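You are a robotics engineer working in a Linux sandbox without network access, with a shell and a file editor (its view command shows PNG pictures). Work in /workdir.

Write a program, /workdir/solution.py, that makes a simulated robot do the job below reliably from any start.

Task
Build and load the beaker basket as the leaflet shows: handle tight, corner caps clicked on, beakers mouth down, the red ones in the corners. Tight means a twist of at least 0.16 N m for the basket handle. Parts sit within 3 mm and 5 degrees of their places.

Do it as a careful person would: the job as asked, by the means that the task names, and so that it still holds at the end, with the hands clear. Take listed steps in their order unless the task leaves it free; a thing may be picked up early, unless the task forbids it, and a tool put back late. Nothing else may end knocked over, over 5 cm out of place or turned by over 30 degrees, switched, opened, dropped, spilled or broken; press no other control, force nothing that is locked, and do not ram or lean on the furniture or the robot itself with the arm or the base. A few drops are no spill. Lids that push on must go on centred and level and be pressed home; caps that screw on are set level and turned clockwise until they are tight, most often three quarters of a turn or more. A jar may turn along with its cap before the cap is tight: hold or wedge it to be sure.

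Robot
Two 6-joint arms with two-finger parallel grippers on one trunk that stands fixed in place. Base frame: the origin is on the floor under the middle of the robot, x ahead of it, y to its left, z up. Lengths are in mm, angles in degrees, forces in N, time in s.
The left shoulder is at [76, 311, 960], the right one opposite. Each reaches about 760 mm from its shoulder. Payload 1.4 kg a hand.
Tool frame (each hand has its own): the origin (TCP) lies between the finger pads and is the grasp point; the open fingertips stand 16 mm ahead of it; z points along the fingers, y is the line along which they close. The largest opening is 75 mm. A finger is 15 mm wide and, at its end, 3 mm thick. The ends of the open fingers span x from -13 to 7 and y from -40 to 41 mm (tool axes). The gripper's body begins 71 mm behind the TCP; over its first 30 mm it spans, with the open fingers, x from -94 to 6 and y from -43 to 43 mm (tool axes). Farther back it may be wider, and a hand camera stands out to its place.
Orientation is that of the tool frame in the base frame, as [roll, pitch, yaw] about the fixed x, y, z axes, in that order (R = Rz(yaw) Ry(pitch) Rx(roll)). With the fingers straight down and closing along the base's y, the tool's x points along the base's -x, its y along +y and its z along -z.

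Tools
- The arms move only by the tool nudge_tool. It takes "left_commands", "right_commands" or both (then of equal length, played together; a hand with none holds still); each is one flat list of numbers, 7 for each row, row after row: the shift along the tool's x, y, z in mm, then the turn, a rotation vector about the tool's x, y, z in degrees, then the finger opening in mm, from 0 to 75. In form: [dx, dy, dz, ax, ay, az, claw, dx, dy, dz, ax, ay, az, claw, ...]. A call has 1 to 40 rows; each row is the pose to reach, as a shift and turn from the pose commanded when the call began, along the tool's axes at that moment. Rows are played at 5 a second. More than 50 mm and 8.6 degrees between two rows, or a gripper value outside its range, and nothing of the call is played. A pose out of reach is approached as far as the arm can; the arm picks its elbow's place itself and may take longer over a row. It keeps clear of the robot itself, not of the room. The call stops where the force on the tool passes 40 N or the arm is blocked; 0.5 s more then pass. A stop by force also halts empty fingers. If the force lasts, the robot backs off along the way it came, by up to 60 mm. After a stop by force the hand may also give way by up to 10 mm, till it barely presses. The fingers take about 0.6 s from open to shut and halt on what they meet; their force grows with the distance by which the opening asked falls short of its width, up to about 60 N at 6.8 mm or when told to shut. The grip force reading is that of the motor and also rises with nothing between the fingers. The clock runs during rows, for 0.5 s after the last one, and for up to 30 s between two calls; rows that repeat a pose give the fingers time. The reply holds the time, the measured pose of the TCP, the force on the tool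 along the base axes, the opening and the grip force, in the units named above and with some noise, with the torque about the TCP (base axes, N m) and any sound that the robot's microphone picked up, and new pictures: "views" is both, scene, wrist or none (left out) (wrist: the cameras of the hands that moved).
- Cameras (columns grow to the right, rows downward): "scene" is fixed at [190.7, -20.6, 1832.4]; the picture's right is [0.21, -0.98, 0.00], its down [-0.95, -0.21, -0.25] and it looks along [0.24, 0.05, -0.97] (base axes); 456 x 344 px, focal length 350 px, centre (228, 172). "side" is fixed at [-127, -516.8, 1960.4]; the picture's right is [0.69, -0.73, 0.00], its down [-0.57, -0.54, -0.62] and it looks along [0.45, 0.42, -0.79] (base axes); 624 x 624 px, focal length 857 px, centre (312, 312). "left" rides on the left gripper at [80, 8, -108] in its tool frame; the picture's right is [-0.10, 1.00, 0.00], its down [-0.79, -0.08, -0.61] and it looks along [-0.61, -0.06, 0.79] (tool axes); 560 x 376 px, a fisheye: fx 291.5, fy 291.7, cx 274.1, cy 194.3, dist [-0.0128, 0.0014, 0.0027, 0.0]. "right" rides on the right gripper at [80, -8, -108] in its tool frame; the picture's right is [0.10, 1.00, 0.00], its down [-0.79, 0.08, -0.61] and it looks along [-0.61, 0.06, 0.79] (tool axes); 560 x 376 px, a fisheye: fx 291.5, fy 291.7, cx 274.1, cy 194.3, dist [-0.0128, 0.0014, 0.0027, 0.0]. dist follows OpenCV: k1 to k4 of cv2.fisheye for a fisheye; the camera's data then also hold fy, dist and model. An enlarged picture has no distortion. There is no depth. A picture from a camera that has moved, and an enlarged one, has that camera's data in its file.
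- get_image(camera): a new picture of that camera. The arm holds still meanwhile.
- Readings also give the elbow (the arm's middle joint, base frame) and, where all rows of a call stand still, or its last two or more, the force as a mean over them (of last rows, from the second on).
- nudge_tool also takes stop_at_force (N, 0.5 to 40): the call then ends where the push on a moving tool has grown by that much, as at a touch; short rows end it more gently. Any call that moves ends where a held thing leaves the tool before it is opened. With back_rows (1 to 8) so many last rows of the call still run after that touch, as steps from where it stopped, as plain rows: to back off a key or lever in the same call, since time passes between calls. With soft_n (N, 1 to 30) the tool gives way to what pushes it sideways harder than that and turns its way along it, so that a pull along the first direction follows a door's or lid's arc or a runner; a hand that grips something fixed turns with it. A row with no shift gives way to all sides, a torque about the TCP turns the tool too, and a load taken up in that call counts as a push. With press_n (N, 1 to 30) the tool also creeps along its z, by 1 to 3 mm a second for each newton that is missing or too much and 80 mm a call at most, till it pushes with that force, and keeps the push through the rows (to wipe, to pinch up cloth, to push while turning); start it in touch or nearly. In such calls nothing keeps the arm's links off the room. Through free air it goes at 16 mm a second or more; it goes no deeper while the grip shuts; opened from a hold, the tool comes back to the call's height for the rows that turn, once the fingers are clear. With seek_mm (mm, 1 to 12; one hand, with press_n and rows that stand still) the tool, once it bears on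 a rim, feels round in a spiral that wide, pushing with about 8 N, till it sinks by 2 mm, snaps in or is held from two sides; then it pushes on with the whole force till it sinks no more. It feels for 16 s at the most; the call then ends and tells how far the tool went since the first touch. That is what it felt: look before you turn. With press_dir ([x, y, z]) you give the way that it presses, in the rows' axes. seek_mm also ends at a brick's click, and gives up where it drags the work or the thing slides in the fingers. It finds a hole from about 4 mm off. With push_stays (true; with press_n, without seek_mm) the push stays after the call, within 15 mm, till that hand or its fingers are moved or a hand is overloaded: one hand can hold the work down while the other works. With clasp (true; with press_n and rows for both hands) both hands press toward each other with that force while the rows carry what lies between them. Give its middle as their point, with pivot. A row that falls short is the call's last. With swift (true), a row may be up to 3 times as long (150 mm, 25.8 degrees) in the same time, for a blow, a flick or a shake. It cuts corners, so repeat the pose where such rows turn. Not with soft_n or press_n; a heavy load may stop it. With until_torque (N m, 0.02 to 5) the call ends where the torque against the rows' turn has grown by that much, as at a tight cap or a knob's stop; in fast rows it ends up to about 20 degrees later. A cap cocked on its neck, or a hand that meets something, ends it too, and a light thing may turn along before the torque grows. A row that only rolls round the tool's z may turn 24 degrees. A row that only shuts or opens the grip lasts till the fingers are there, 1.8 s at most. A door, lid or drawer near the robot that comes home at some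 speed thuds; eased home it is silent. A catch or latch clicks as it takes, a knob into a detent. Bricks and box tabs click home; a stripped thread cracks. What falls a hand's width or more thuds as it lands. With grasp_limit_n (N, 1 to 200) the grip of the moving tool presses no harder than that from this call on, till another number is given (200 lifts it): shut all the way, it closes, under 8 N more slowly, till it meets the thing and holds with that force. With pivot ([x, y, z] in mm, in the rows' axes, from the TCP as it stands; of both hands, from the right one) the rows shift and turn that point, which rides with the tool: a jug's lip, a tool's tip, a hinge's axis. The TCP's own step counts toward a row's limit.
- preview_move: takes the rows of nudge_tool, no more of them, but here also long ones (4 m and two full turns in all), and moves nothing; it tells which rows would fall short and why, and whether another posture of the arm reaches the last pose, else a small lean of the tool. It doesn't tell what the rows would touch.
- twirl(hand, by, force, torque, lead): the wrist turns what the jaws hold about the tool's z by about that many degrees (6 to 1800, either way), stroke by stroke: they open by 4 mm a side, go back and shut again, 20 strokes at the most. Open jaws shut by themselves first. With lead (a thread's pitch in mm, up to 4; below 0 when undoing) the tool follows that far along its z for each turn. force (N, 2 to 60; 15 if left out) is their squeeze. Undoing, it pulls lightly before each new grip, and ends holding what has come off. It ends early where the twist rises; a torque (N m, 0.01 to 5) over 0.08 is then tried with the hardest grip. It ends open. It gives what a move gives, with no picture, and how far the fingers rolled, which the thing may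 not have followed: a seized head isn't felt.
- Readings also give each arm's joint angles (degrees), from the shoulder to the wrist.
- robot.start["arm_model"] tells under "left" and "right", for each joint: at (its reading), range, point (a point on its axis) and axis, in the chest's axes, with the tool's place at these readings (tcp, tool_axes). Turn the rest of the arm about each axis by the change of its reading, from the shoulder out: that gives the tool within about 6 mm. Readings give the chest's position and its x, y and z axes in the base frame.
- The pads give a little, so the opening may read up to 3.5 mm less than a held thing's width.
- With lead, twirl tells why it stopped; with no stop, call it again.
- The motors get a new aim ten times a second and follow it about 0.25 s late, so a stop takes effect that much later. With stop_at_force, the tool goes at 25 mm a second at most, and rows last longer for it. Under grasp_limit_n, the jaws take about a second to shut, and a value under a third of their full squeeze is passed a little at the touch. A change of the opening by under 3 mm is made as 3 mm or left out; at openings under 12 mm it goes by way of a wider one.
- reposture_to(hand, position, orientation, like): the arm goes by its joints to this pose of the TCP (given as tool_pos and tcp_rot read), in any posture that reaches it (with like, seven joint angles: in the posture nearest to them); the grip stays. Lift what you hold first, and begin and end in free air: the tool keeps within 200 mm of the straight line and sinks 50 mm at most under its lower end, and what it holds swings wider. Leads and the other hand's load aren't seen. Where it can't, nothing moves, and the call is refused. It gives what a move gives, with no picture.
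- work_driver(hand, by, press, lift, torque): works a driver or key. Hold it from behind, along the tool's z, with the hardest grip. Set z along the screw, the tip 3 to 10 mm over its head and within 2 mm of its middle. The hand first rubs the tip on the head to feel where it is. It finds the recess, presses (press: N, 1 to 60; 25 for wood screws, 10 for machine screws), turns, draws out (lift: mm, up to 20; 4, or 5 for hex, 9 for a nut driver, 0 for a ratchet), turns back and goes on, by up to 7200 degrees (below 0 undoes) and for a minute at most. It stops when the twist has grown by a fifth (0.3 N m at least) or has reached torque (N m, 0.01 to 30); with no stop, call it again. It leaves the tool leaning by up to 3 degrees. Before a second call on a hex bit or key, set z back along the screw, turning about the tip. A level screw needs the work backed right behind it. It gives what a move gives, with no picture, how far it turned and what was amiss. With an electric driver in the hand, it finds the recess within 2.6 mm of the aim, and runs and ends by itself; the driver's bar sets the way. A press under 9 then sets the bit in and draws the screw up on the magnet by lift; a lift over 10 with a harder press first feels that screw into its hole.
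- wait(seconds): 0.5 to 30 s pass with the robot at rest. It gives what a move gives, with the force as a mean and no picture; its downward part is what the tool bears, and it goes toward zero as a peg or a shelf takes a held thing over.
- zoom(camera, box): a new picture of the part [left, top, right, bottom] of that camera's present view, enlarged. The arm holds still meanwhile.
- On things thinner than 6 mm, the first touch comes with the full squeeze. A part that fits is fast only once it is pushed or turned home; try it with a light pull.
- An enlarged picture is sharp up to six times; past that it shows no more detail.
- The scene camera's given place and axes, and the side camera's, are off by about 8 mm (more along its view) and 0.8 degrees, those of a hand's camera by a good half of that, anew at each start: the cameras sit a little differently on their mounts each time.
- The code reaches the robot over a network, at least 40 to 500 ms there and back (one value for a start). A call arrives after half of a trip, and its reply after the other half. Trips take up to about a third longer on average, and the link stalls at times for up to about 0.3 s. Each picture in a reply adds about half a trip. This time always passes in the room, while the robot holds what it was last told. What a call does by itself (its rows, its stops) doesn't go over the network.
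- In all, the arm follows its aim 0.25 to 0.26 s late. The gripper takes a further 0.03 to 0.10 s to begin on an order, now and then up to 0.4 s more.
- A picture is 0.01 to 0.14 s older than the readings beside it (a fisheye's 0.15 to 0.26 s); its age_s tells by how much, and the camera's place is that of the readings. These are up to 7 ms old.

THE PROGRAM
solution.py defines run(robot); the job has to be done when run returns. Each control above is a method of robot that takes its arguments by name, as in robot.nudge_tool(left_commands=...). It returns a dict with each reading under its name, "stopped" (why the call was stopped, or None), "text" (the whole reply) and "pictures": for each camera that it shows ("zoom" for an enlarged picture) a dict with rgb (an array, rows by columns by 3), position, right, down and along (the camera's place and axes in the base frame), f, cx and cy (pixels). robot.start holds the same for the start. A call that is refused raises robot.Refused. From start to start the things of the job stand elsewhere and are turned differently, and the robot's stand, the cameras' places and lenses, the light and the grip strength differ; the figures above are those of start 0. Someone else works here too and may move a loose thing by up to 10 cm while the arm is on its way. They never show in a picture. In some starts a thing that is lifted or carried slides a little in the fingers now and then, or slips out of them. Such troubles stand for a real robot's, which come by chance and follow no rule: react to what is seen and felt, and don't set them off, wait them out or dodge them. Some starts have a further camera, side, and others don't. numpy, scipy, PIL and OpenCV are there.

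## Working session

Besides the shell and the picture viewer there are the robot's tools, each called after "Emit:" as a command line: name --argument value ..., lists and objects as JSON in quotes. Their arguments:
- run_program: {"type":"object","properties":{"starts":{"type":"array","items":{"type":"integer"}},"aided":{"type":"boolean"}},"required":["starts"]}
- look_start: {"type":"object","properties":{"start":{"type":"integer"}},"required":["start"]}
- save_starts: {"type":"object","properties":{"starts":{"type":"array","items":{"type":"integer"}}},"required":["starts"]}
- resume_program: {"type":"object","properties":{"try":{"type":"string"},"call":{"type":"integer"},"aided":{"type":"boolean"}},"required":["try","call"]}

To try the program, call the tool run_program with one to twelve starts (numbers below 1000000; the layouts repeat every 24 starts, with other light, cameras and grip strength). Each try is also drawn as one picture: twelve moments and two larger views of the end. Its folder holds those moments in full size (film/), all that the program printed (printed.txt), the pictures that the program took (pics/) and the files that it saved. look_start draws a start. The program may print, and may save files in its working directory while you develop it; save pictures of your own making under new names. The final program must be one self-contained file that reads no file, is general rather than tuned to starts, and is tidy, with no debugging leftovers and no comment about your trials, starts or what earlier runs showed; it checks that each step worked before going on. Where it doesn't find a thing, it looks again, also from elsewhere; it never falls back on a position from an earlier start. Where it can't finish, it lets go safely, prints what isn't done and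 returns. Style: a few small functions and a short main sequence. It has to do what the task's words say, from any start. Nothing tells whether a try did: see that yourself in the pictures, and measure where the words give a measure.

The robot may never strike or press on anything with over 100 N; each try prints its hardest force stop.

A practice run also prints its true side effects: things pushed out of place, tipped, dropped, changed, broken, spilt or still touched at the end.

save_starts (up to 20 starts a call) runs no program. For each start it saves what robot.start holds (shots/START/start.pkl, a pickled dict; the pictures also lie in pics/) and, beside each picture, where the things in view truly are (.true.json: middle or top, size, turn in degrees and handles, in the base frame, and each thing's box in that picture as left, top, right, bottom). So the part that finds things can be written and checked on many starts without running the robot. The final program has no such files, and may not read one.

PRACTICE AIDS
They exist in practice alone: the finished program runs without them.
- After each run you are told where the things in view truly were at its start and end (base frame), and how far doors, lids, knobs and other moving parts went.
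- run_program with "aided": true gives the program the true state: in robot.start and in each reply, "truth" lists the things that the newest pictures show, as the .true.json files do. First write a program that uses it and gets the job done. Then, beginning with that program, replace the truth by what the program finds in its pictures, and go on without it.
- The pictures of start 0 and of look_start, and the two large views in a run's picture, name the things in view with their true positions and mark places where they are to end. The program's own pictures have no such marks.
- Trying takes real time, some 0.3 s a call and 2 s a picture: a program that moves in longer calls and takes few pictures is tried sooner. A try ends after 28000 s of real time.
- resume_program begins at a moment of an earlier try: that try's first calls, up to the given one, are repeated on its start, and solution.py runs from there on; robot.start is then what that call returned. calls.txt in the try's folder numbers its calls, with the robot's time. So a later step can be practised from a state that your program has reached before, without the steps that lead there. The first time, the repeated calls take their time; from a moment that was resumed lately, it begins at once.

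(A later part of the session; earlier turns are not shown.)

View /workdir/tmp/m0.png

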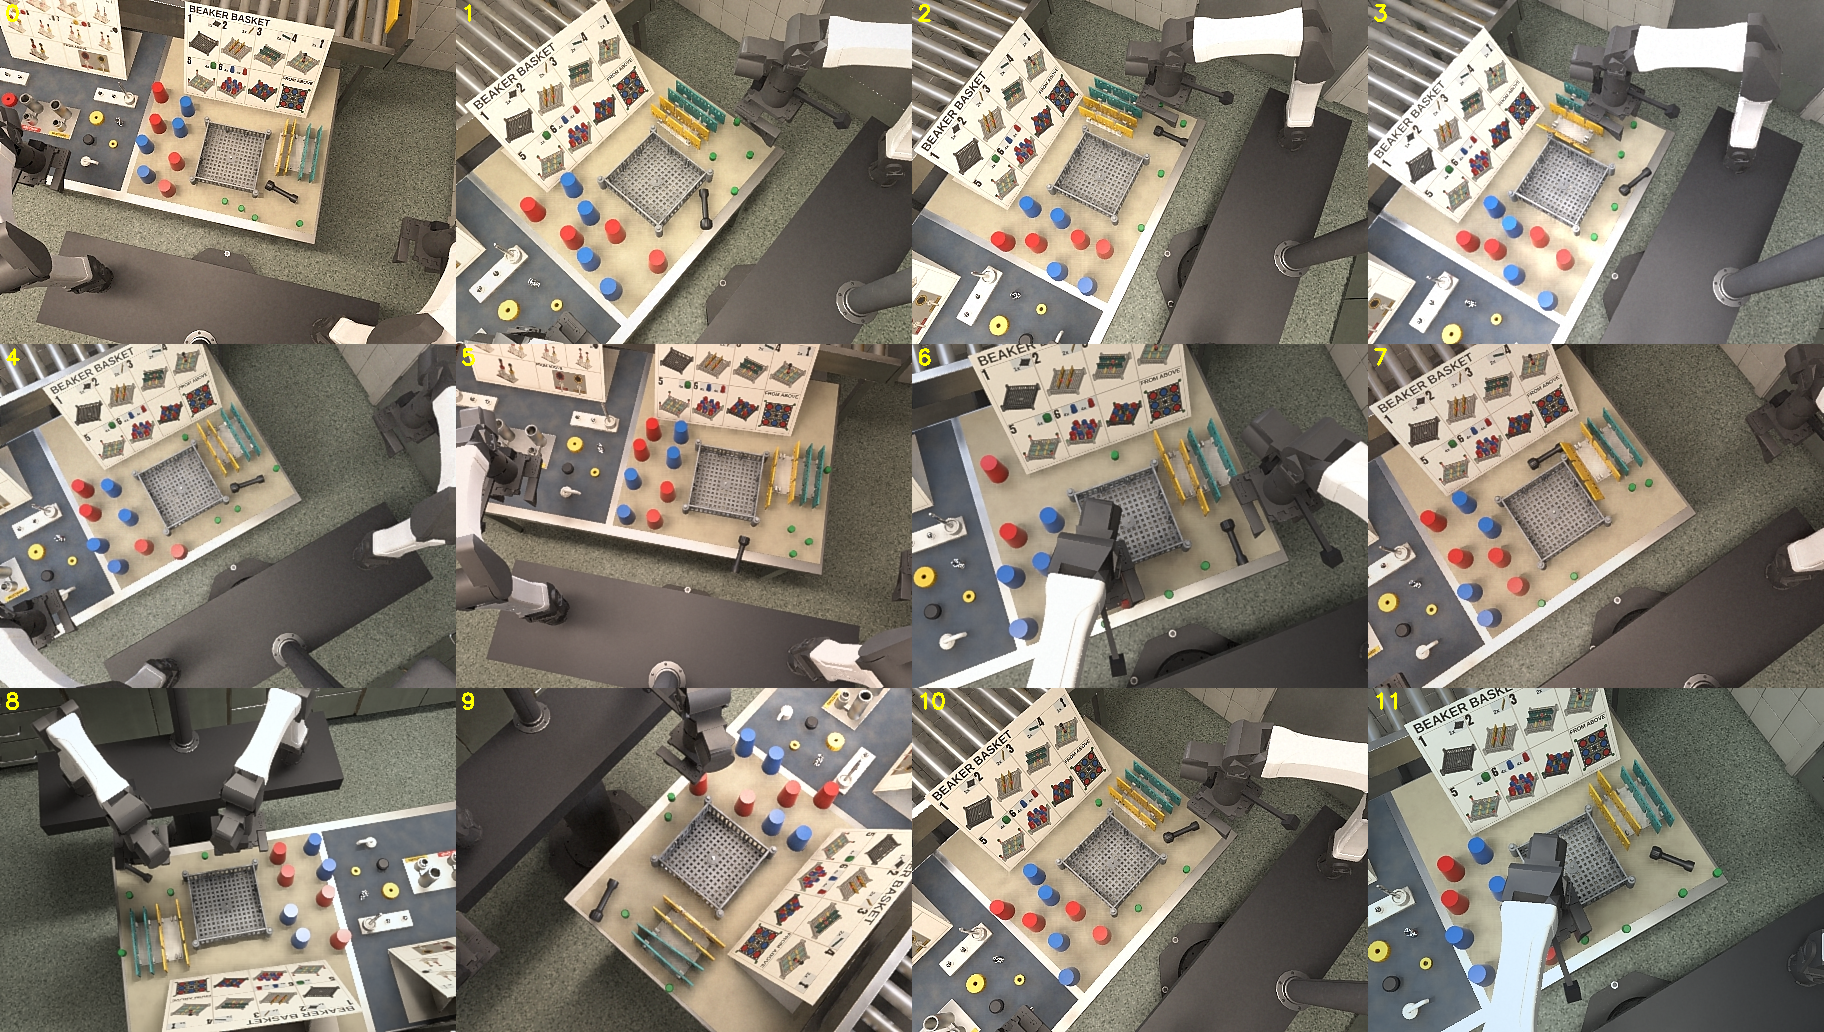

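View /workdir/tmp/m1.png

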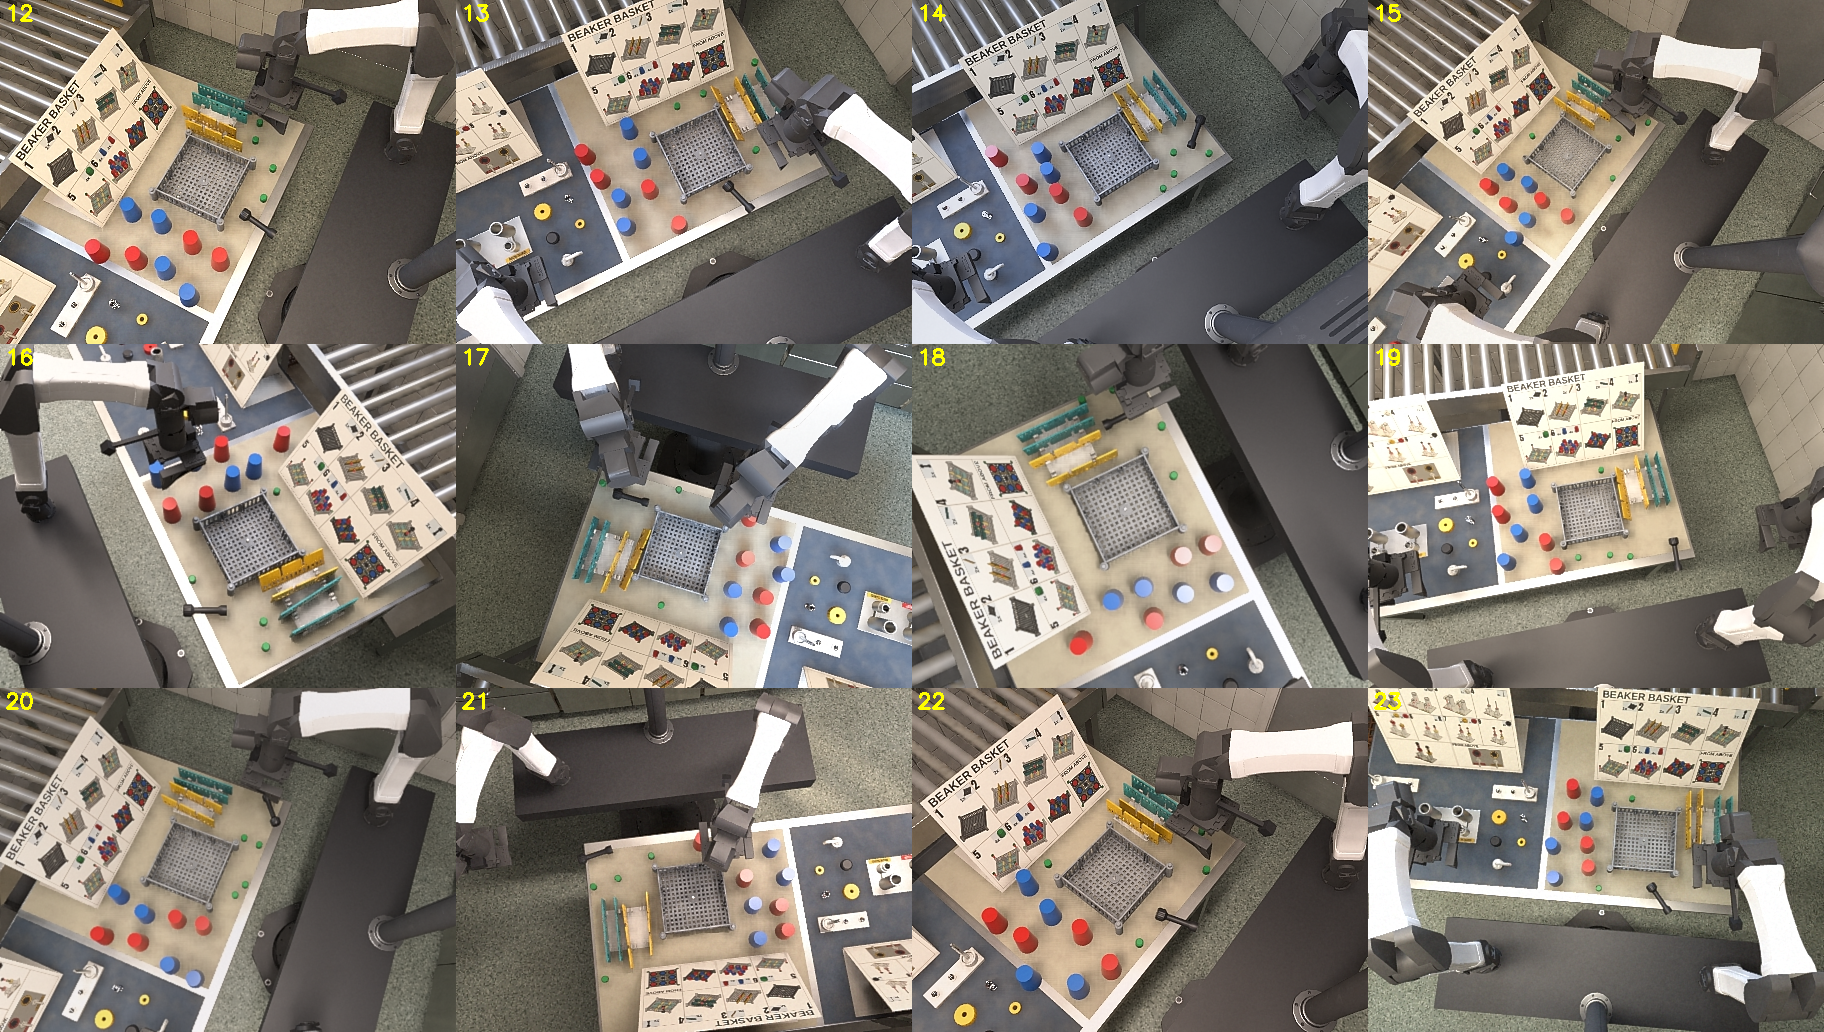

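```bash
cd /workdir; cat > solution.py <<'E'
import numpy as np, cv2
def run(robot):
    def z(cam, box, name):
        r = robot.zoom(camera=cam, box=box)
        p = r['pictures']['zoom']
        print(name, {k:(v if k!='rgb' else v.shape) for k,v in p.items()})
        cv2.imwrite(name+'.png', p['rgb'][...,::-1])
        return r
    r=z('side',[320,90,580,380],'leaf')
    print(r['text'])
    z('side',[340,110,450,230],'leaf1')
    z('side',[430,170,550,290],'leaf2')
    z('side',[320,190,440,310],'leaf3')
    z('side',[410,250,530,370],'leaf4')
    z('side',[225,280,425,460],'basket')
    z('side',[370,340,515,485],'div')
    z('side',[255,400,400,500],'handle')
    z('scene',[180,110,275,205],'basket_top')
    z('scene',[260,110,335,210],'div_top')
E
python3 - <<'E'
import json,glob
for i in range(24):
    T={}
    for f in glob.glob(f'/workdir/shots/{i}/pics/*.true.json'):
        for t in json.load(open(f))['things']:
            T[(t['name'],tuple(t['centre']))]=t
    print(i)
    for nm in sorted(set(k[0] for k in T)):
        print('   ',nm,[(tuple(int(x) for x in t['centre']),t['yaw']) if nm in('divider','basket handle') or 'basket' in nm else tuple(int(x) for x in t['centre'][:2]) for k,t in T.items() if k[0]==nm])
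E
```

```text
0
    basket handle [((421, -138, 757), -106.0)]
    corner cap [(344, -27), (325, -73), (355, 28)]
    divider [((560, -112, 772), 0.0), ((565, -136, 772), 0.0), ((560, -184, 772), 0.0), ((560, -220, 772), 0.0)]
    juice beaker [(352, 212), (381, 286), (442, 205), (475, 317), (554, 222), (551, 296), (630, 217), (660, 318)]
1
    basket handle [((346, 16, 757), -47.0)]
    corner cap [(321, -75), (428, -118), (445, -249)]
    divider [((560, -112, 772), 0.0), ((560, -148, 772), 0.0), ((560, -184, 772), 0.0), ((560, -220, 772), 0.0)]
    juice beaker [(347, 198), (386, 317), (476, 212), (476, 302), (560, 222), (545, 292), (647, 198), (672, 306)]
2
    basket handle [((363, -213, 757), -177.0)]
    corner cap [(341, -95), (440, -301), (323, 73)]
    divider [((555, -162, 772), 0.0), ((560, -198, 772), 0.0), ((560, -234, 772), 0.0), ((560, -270, 772), 0.0)]
    juice beaker [(385, 171), (380, 274), (455, 177), (468, 275), (530, 151), (554, 237), (620, 159), (635, 271)]
3
    basket handle [((272, -164, 756), 171.0)]
    corner cap [(289, -71), (357, -325), (298, 29)]
    divider [((509, -183, 765), -2.0), ((510, -248, 772), 0.0), ((510, -284, 772), 0.0), ((509, -330, 772), 0.0)]
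    juice beaker [(334, 120), (321, 227), (422, 102), (426, 214), (498, 113), (504, 184), (570, 91), (578, 200)]
4
    basket handle [((411, -143, 757), -100.0)]
    corner cap [(357, -9), (358, -79), (410, -247)]
    divider [((552, -98, 768), 0.0), ((546, -133, 772), 3.0), ((560, -184, 772), 0.0), ((560, -220, 772), 0.0)]
    juice beaker [(328, 136), (376, 310), (390, 218), (459, 333), (491, 219), (558, 310), (595, 223), (634, 298)]
5
    basket handle [((299, -134, 751), 120.0)]
    corner cap [(371, -320), (328, -280), (398, -267)]
    divider [((533, -188, 768), -1.0), ((560, -248, 772), 1.0), ((560, -284, 772), 0.0), ((560, -320, 772), 0.0)]
    juice beaker [(349, 121), (347, 203), (435, 100), (454, 207), (540, 103), (546, 202), (623, 97), (617, 180)]
6
    basket handle [((366, -165, 757), 180.0)]
    corner cap [(301, 164), (311, 13), (659, 15)]
    divider [((579, -90, 768), 1.0), ((535, -133, 772), -2.0), ((556, -166, 772), 0.0), ((560, -220, 772), 0.0)]
    juice beaker [(382, 214), (350, 328), (337, 102), (466, 322), (466, 244), (551, 291), (555, 201), (716, 288)]
7
    basket handle [((636, -27, 757), -90.0)]
    corner cap [(423, -211), (437, -167), (319, 191)]
    divider [((544, -82, 766), -3.0), ((560, -148, 772), 0.0), ((560, -172, 772), 2.0), ((560, -220, 772), 0.0)]
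    juice beaker [(386, 215), (360, 313), (472, 216), (439, 321), (550, 197), (525, 297), (643, 216), (645, 306)]
8
    basket handle [((299, -202, 757), 50.0)]
    corner cap [(285, 4), (379, -110), (527, -262)]
    divider [((505, -90, 768), 2.0), ((510, -148, 772), 0.0), ((510, -184, 772), 0.0), ((510, -220, 772), 0.0)]
    juice beaker [(325, 214), (315, 318), (395, 221), (397, 337), (506, 204), (473, 317), (576, 221), (596, 326)]
9
    basket handle [((366, -208, 757), 106.0)]
    corner cap [(340, 52), (425, -199), (311, 98)]
    divider [((560, -112, 772), 1.0), ((560, -148, 772), 0.0), ((557, -190, 772), 6.0), ((560, -220, 772), 0.0)]
    juice beaker [(343, 167), (364, 331), (468, 198), (449, 337), (552, 203), (536, 290), (625, 212), (609, 348)]
10
    basket handle [((411, -158, 757), -113.0)]
    corner cap [(357, 86), (330, -84), (448, -252)]
    divider [((560, -112, 772), 0.0), ((560, -148, 772), 0.0), ((560, -184, 772), 0.0), ((560, -220, 772), 0.0)]
    juice beaker [(380, 204), (369, 333), (474, 205), (450, 290), (555, 222), (534, 298), (626, 208), (619, 330)]
11
    basket handle [((397, -225, 757), -141.0)]
    corner cap [(316, -205), (334, 46), (309, -49)]
    divider [((560, -145, 768), 2.0), ((578, -183, 772), 4.0), ((560, -234, 772), 0.0), ((560, -270, 772), 0.0)]
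    juice beaker [(345, 128), (375, 275), (447, 159), (471, 283), (526, 157), (548, 260), (630, 159), (624, 236)]
12
    basket handle [((311, -11, 752), 112.0)]
    corner cap [(436, -301), (422, -241), (328, -84)]
    divider [((533, -192, 768), 0.0), ((566, -226, 772), -2.0), ((560, -284, 772), 0.0), ((560, -320, 772), 0.0)]
    juice beaker [(356, 121), (385, 230), (439, 114), (468, 199), (536, 100), (544, 209), (624, 107), (640, 236)]
13
    basket handle [((338, -102, 756), -162.0)]
    corner cap [(662, -151), (439, -210), (659, -64)]
    divider [((569, -184, 765), -1.0), ((560, -248, 772), 0.0), ((558, -271, 772), -2.0), ((560, -320, 772), 0.0)]
    juice beaker [(339, 80), (396, 212), (462, 113), (473, 194), (552, 96), (547, 224), (648, 94), (631, 235)]
14
    basket handle [((418, -273, 757), 126.0)]
    corner cap [(402, -179), (341, -266), (326, -89)]
    divider [((565, -131, 767), -4.0), ((566, -181, 772), 3.0), ((560, -234, 772), 0.0), ((560, -270, 772), 0.0)]
    juice beaker [(378, 149), (348, 279), (474, 172), (462, 257), (542, 164), (550, 236), (611, 155), (674, 271)]
15
    basket handle [((383, -321, 756), -61.0)]
    corner cap [(293, -331), (275, -87), (343, -217)]
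    divider [((521, -193, 768), 0.0), ((497, -245, 772), 6.0), ((510, -284, 772), 0.0), ((510, -320, 772), 1.0)]
    juice beaker [(317, 107), (408, 262), (414, 116), (412, 193), (482, 100), (492, 192), (570, 114), (581, 184)]
16
    basket handle [((318, -75, 755), -114.0)]
    corner cap [(432, -161), (323, 11), (640, 140)]
    divider [((557, -83, 765), -1.0), ((561, -130, 772), -2.0), ((556, -165, 772), 5.0), ((560, -220, 772), 0.0)]
    juice beaker [(351, 203), (362, 321), (450, 193), (472, 328), (541, 218), (558, 320), (614, 226), (732, 274)]
17
    basket handle [((385, -146, 757), 91.0)]
    corner cap [(321, -163), (319, -20), (365, -242)]
    divider [((549, -80, 767), -5.0), ((572, -128, 772), -4.0), ((560, -184, 772), 0.0), ((560, -220, 772), 0.0)]
    juice beaker [(342, 202), (390, 302), (458, 218), (470, 331), (551, 208), (545, 292), (650, 224), (630, 306)]
18
    basket handle [((351, -317, 757), 0.0)]
    corner cap [(305, -134), (424, -401), (343, -395)]
    divider [((493, -241, 768), 0.0), ((510, -298, 772), 0.0), ((510, -334, 772), 0.0), ((510, -370, 772), 0.0)]
    juice beaker [(304, 51), (320, 139), (376, 46), (409, 122), (486, 72), (495, 145), (561, 67), (666, 122)]
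19
    basket handle [((305, -305, 751), 120.0)]
    corner cap [(341, -99), (325, -161), (351, 2)]
    divider [((533, -182, 766), -3.0), ((560, -248, 772), 0.0), ((560, -284, 772), 0.0), ((560, -320, 772), 0.0)]
    juice beaker [(333, 71), (376, 222), (415, 92), (459, 173), (548, 111), (532, 223), (641, 124), (633, 229)]
20
    basket handle [((339, -261, 757), -52.0)]
    corner cap [(333, -143), (343, 26), (382, -147)]
    divider [((568, -157, 772), -7.0), ((565, -205, 772), -6.0), ((560, -234, 772), 0.0), ((560, -270, 772), 0.0)]
    juice beaker [(392, 142), (358, 277), (465, 153), (433, 270), (554, 173), (537, 247), (645, 151), (634, 268)]
21
    basket handle [((279, -234, 755), -171.0)]
    corner cap [(359, -174), (375, -249), (303, -68)]
    divider [((506, -95, 768), -2.0), ((535, -159, 772), 2.0), ((510, -184, 772), 0.0), ((510, -220, 772), 0.0)]
    juice beaker [(283, 85), (329, 290), (409, 198), (419, 317), (490, 210), (504, 284), (587, 209), (574, 289)]
22
    basket handle [((302, -19, 751), 145.0)]
    corner cap [(324, -178), (401, -268), (337, 84)]
    divider [((560, -162, 772), 0.0), ((534, -186, 772), 0.0), ((560, -234, 772), 0.0), ((560, -270, 772), 0.0)]
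    juice beaker [(349, 173), (478, 310), (457, 155), (378, 253), (550, 166), (547, 252), (650, 146), (639, 265)]
23
    basket handle [((268, -169, 756), -141.0)]
    corner cap [(284, 20), (335, -290), (582, -65)]
    divider [((518, -245, 768), 2.0), ((527, -278, 772), 0.0), ((510, -334, 772), 0.0), ((510, -370, 772), 0.0)]
    juice beaker [(344, 56), (302, 157), (415, 66), (403, 173), (488, 75), (486, 144), (572, 48), (592, 125)]
```

Emit:
run_program --starts '[0]' --aided true

```text
start 0: the program ran to its end; ended at 1 s after 10 calls; force stops 0; side effects: none; picture: runs/004_start0/film.png
truly, at the start (base frame, mm): divider middle [560.0, -112.0, 772.0], turned 0.0 degrees; divider middle [565.0, -136.0, 772.0], turned 0.0 degrees; divider middle [560.0, -184.0, 772.0], turned 0.0 degrees; divider middle [560.0, -220.0, 772.0], turned 0.0 degrees; juice beaker middle [352.0, 212.0, 778.0], turned 92.0 degrees; juice beaker middle [381.0, 286.0, 778.0], turned 64.0 degrees; juice beaker middle [442.0, 205.0, 778.0], turned 89.0 degrees; juice beaker middle [475.0, 317.0, 778.0], turned 94.0 degrees; juice beaker middle [554.0, 222.0, 778.0], turned 85.0 degrees; juice beaker middle [551.0, 296.0, 778.0], turned 74.0 degrees; juice beaker middle [630.0, 217.0, 778.0], turned 91.0 degrees; juice beaker middle [660.0, 318.0, 778.0], turned 67.0 degrees; basket handle middle [421.0, -138.0, 757.0], turned -106.0 degrees; corner cap middle [344.0, -27.0, 751.0], turned -106.0 degrees; corner cap middle [325.0, -73.0, 751.0], turned 58.0 degrees; corner cap middle [355.0, 28.0, 751.0], turned 86.0 degrees
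truly, at the end (base frame, mm): divider middle [560.0, -112.0, 772.0], turned 0.0 degrees; divider middle [565.0, -136.0, 772.0], turned 0.0 degrees; divider middle [560.0, -184.0, 772.0], turned 0.0 degrees; divider middle [560.0, -220.0, 772.0], turned 0.0 degrees; juice beaker middle [352.0, 212.0, 778.0], turned 92.0 degrees; juice beaker middle [381.0, 286.0, 778.0], turned 64.0 degrees; juice beaker middle [442.0, 205.0, 778.0], turned 89.0 degrees; juice beaker middle [475.0, 317.0, 778.0], turned 94.0 degrees; juice beaker middle [554.0, 222.0, 778.0], turned 85.0 degrees; juice beaker middle [551.0, 296.0, 778.0], turned 74.0 degrees; juice beaker middle [630.0, 217.0, 778.0], turned 91.0 degrees; juice beaker middle [660.0, 318.0, 778.0], turned 67.0 degrees; basket handle middle [421.0, -138.0, 757.0], turned -106.0 degrees; corner cap middle [344.0, -27.0, 751.0], turned -106.0 degrees; corner cap middle [325.0, -73.0, 751.0], turned 58.0 degrees; corner cap middle [355.0, 28.0, 751.0], turned 86.0 degrees
f': 1844.5, 'cx': 15.1, 'cy': 477.7, 'age_s': 0.112, 'rgb': (624, 624, 3)}
2.15 times; it has an f, cx and cy of its own
leaf1 {'position': array([-127. , -516.8, 1960.4]), 'right': array([ 0.6873, -0.7264,  0.    ]), 'down': array([-0.572 , -0.5413, -0.6163]), 'along': array([ 0.4477,  0.4236, -0.7875]), 'f': 4457.5, 'cx': -119.6, 'cy': 1050.4, 'age_s': 0.108, 'rgb': (624, 624, 3)}
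leaf2 {'position': array([-127. , -516.8, 1960.4]), 'right': array([ 0.6873, -0.7264,  0.    ]), 'down': array([-0.572 , -0.5413, -0.6163]), 'along': array([ 0.4477,  0.4236, -0.7875]), 'f': 4457.5, 'cx': -613.6, 'cy': 738.4, 'age_s': 0.128, 'rgb': (624, 624, 3)}
leaf3 {'position': array([-127. , -516.8, 1960.4]), 'right': array([ 0.6873, -0.7264,  0.    ]), 'down': array([-0.572 , -0.5413, -0.6163]), 'along': array([ 0.4477,  0.4236, -0.7875]), 'f': 4457.5, 'cx': -41.6, 'cy': 634.4, 'age_s': 0.124, 'rgb': (624, 624, 3)}
leaf4 {'position': array([-127. , -516.8, 1960.4]), 'right': array([ 0.6873, -0.7264,  0.    ]), 'down': array([-0.572 , -0.5413, -0.6163]), 'along': array([ 0.4477,  0.4236, -0.7875]), 'f': 4457.5, 'cx': -509.6, 'cy': 322.4, 'age_s': 0.11, 'rgb': (624, 624, 3)}
basket {'position': array([-127. , -516.8, 1960.4]), 'right': array([ 0.6873, -0.7264,  0.    ]), 'down': array([-0.572 , -0.5413, -0.6163]), 'along': array([ 0.4477,  0.4236, -0.7875]), 'f': 2674.5, 'cx': 271.4, 'cy': 131.0, 'age_s': 0.106, 'rgb': (624, 624, 3)}
div {'position': array([-127. , -516.8, 1960.4]), 'right': array([ 0.6873, -0.7264,  0.    ]), 'down': array([-0.572 , -0.5413, -0.6163]), 'along': array([ 0.4477,  0.4236, -0.7875]), 'f': 3689.0, 'cx': -249.6, 'cy': -120.5, 'age_s': 0.102, 'rgb': (624, 624, 3)}
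handle {'position': array([-127. , -516.8, 1960.4]), 'right': array([ 0.6873, -0.7264,  0.    ]), 'down': array([-0.572 , -0.5413, -0.6163]), 'along': array([ 0.4477,  0.4236, -0.7875]), 'f': 3689.0, 'cx': 245.3, 'cy': -281.9, 'age_s': 0.109, 'rgb': (624, 624, 3)}
basket_top {'position': array([ 190.7,  -20.6, 1832.4]), 'right': array([ 0.2133, -0.977 ,  0.    ]), 'down': array([-0.9467, -0.2067, -0.2471]), 'along': array([ 0.2414,  0.0527, -0.969 ]), 'f': 1268.7, 'cx': 229.8, 'cy': 224.5, 'age_s': 0.11, 'rgb': (344, 456, 3)}
div_top {'position': array([ 190.7,  -20.6, 1832.4]), 'right': array([ 0.2133, -0.977 ,  0.    ]), 'down': array([-0.9467, -0.2067, -0.2471]), 'along': array([ 0.2414,  0.0527, -0.969 ]), 'f': 1205.3, 'cx': -11.1, 'cy': 213.3, 'age_s': 0.096, 'rgb': (344, 456, 3)}
```

```bash
cd /workdir; ls runs/004_start0 runs/004_start0/*/; cd runs/004_start0; python3 -c "
import cv2,numpy as np,glob
import os
def L(n):
    f=glob.glob('**/'+n+'.png',recursive=True) or glob.glob('/workdir/'+n+'.png')
    return cv2.imread(f[0])
cv2.imwrite('/workdir/tmp/a.png',np.vstack([np.hstack([L('leaf1'),L('leaf2')]),np.hstack([L('leaf3'),L('leaf4')])]))
cv2.imwrite('/workdir/tmp/b.png',np.vstack([np.hstack([L('basket'),L('div')]),np.hstack([L('handle'),cv2.resize(np.vstack([L('basket_top'),L('div_top')]),(624,624))])]))
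"
```

```text
runs/004_start0:
basket.png
basket_top.png
calls.txt
div.png
div_top.png
film
film.png
handle.png
leaf.png
leaf1.png
leaf2.png
leaf3.png
leaf4.png
pics
printed.txt
solution.py

runs/004_start0/film/:
00_0s.png
01_0s.png
02_0s.png
03_0s.png
04_0s.png
05_0s.png
06_1s.png
07_1s.png
08_1s.png
09_1s.png
10_1s.png
11_1s.png

runs/004_start0/pics/:
000_left.json
000_left.png
000_right.json
000_right.png
000_scene.json
000_scene.png
000_side.json
000_side.png
001_zoom.json
001_zoom.png
002_zoom.json
002_zoom.png
003_zoom.json
003_zoom.png
004_zoom.json
004_zoom.png
005_zoom.json
005_zoom.png
006_zoom.json
006_zoom.png
007_zoom.json
007_zoom.png
008_zoom.json
008_zoom.png
009_zoom.json
009_zoom.png
010_zoom.json
010_zoom.png
```

View /workdir/tmp/a.png

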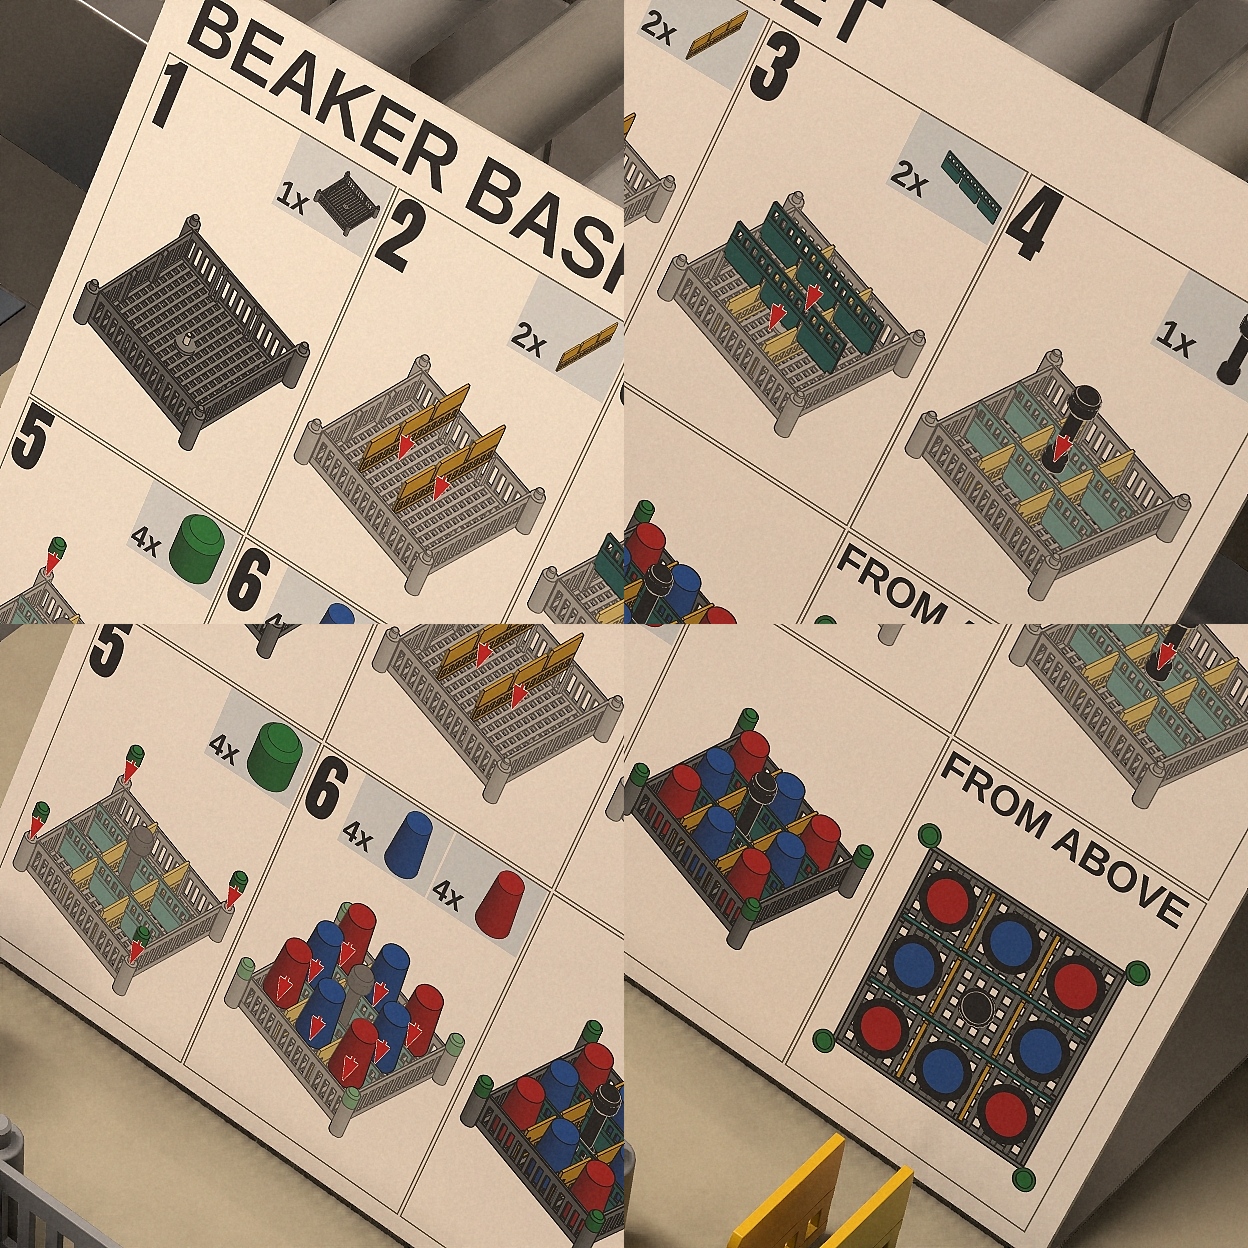

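View /workdir/tmp/b.png

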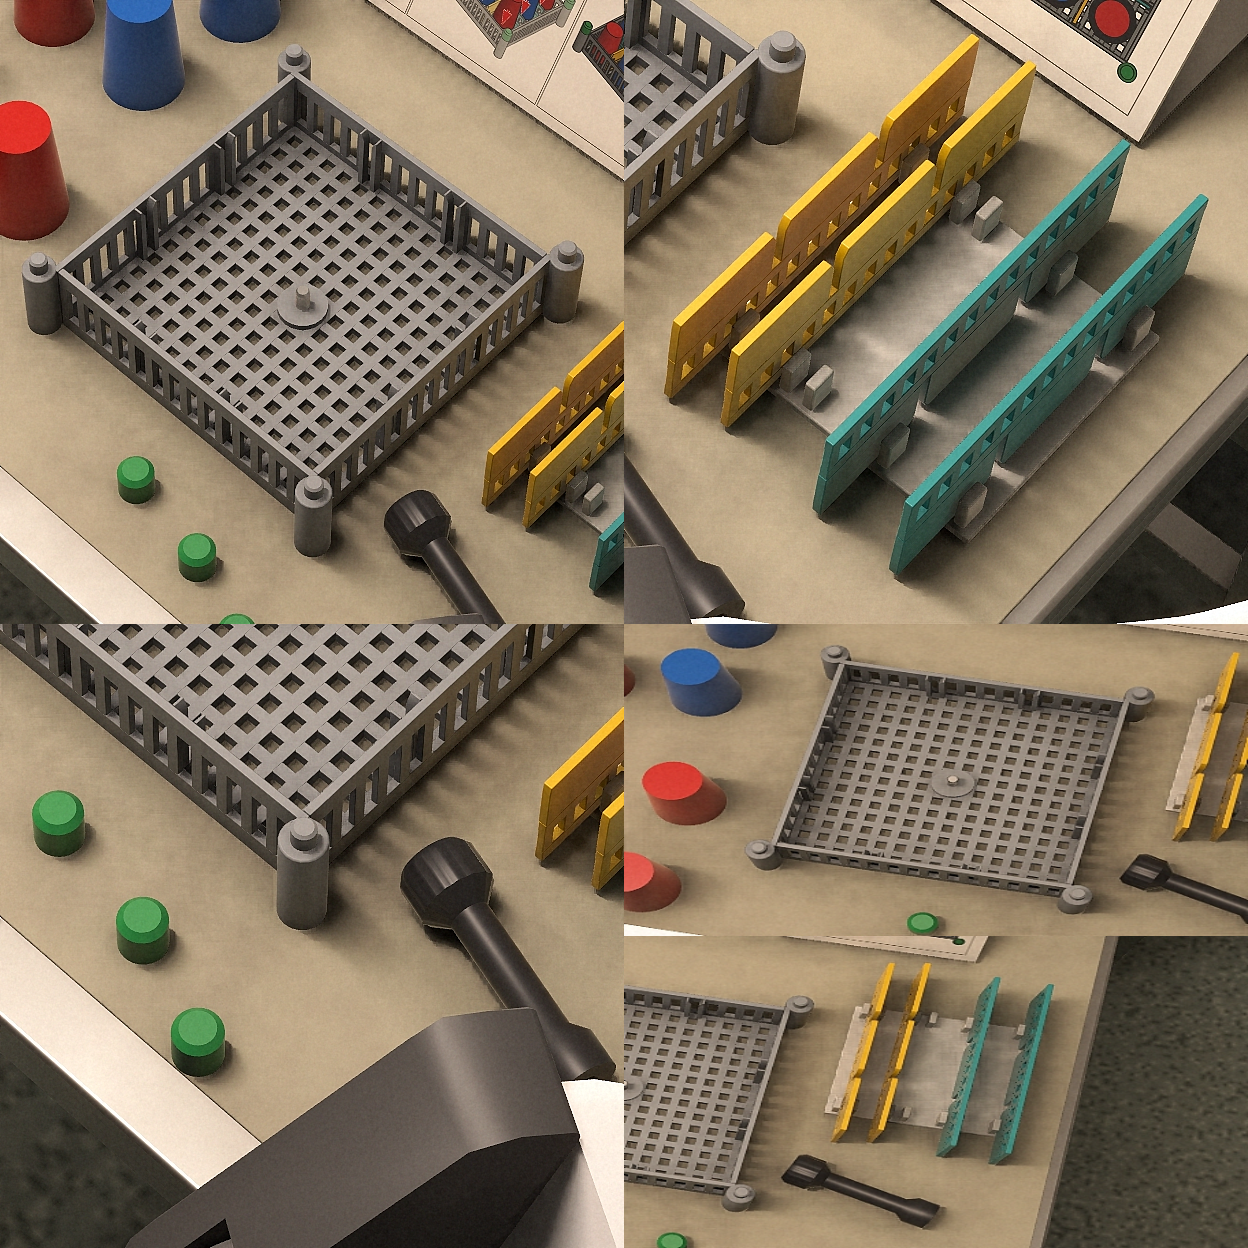

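```bash
cd /workdir; cat > tmp/ortho.py <<'E'
import pickle,numpy as np,cv2,json
def ortho(p,z,x0=220,x1=780,y0=-450,y1=400,s=2.0):
    X,Y=np.meshgrid(np.arange(x1,x0,-s),np.arange(y1,y0,-s),indexing='ij')
    P=np.stack([X,Y,0*X+z],-1)-p['position']
    d=P@p['along']; u=p['cx']+p['f']*(P@p['right'])/d; v=p['cy']+p['f']*(P@p['down'])/d
    return cv2.remap(p['rgb'][...,::-1],(u-.5).astype('f4'),(v-.5).astype('f4'),cv2.INTER_CUBIC)
ims=[]
for i in range(24):
    s=pickle.load(open(f'shots/{i}/start.pkl','rb'))
    im=ortho(s['pictures']['scene'],745)
    for x in range(300,800,100): cv2.line(im,(0,(780-x)//2),(425,(780-x)//2),(255,255,0),1) if x==500 else None
    cv2.line(im,(200,0),(200,280),(255,255,0),1)
    cv2.putText(im,str(i),(5,20),0,0.7,(0,255,255),2)
    ims.append(im)
cv2.imwrite('tmp/m0.png',np.vstack([np.hstack(ims[r*4:r*4+4]) for r in range(6)]))
print([(i,'side' in pickle.load(open(f'shots/{i}/start.pkl','rb'))['pictures']) for i in range(24,40)])
for i in (0,24,1,25):
    s=pickle.load(open(f'shots/{i}/start.pkl','rb')); print(i,s['pictures']['scene']['position'],s['pictures']['scene']['f'],s['left_tool_pos'],[t['centre'] for t in json.load(open(f'shots/{i}/pics/000_scene.true.json'))['things']][:6])
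E
python3 tmp/ortho.py
```

```text
[(24, True), (25, True), (26, True), (27, True), (28, True), (29, True), (30, True), (31, True), (32, True), (33, True), (34, True), (35, True), (36, True), (37, True), (38, True), (39, True)]
0 [ 190.7  -20.6 1832.4] 350.4 [258.9, 469.4, 961.9] [[560.0, -112.0, 772.0], [565.0, -136.0, 772.0], [560.0, -184.0, 772.0], [560.0, -220.0, 772.0], [352.0, 212.0, 778.0], [381.0, 286.0, 778.0]]
24 [ 238.5  119.  1841.1] 421.5 [259.7, 470.1, 995.9] [[560.0, -112.0, 772.0], [565.0, -136.0, 772.0], [560.0, -184.0, 772.0], [560.0, -220.0, 772.0], [352.0, 212.0, 778.0], [381.0, 286.0, 778.0]]
1 [ 182.8  327.3 1737. ] 407.1 [261.5, 459.5, 962.6] [[560.0, -112.0, 772.0], [560.0, -148.0, 772.0], [560.0, -184.0, 772.0], [560.0, -220.0, 772.0], [347.0, 198.0, 778.0], [386.0, 317.0, 778.0]]
25 [ 199.9  262.  1789.4] 444.6 [261.3, 459.4, 963.4] [[560.0, -112.0, 772.0], [560.0, -148.0, 772.0], [560.0, -184.0, 772.0], [560.0, -220.0, 772.0], [346.0, 198.0, 778.0], [386.0, 317.0, 778.0]]
```

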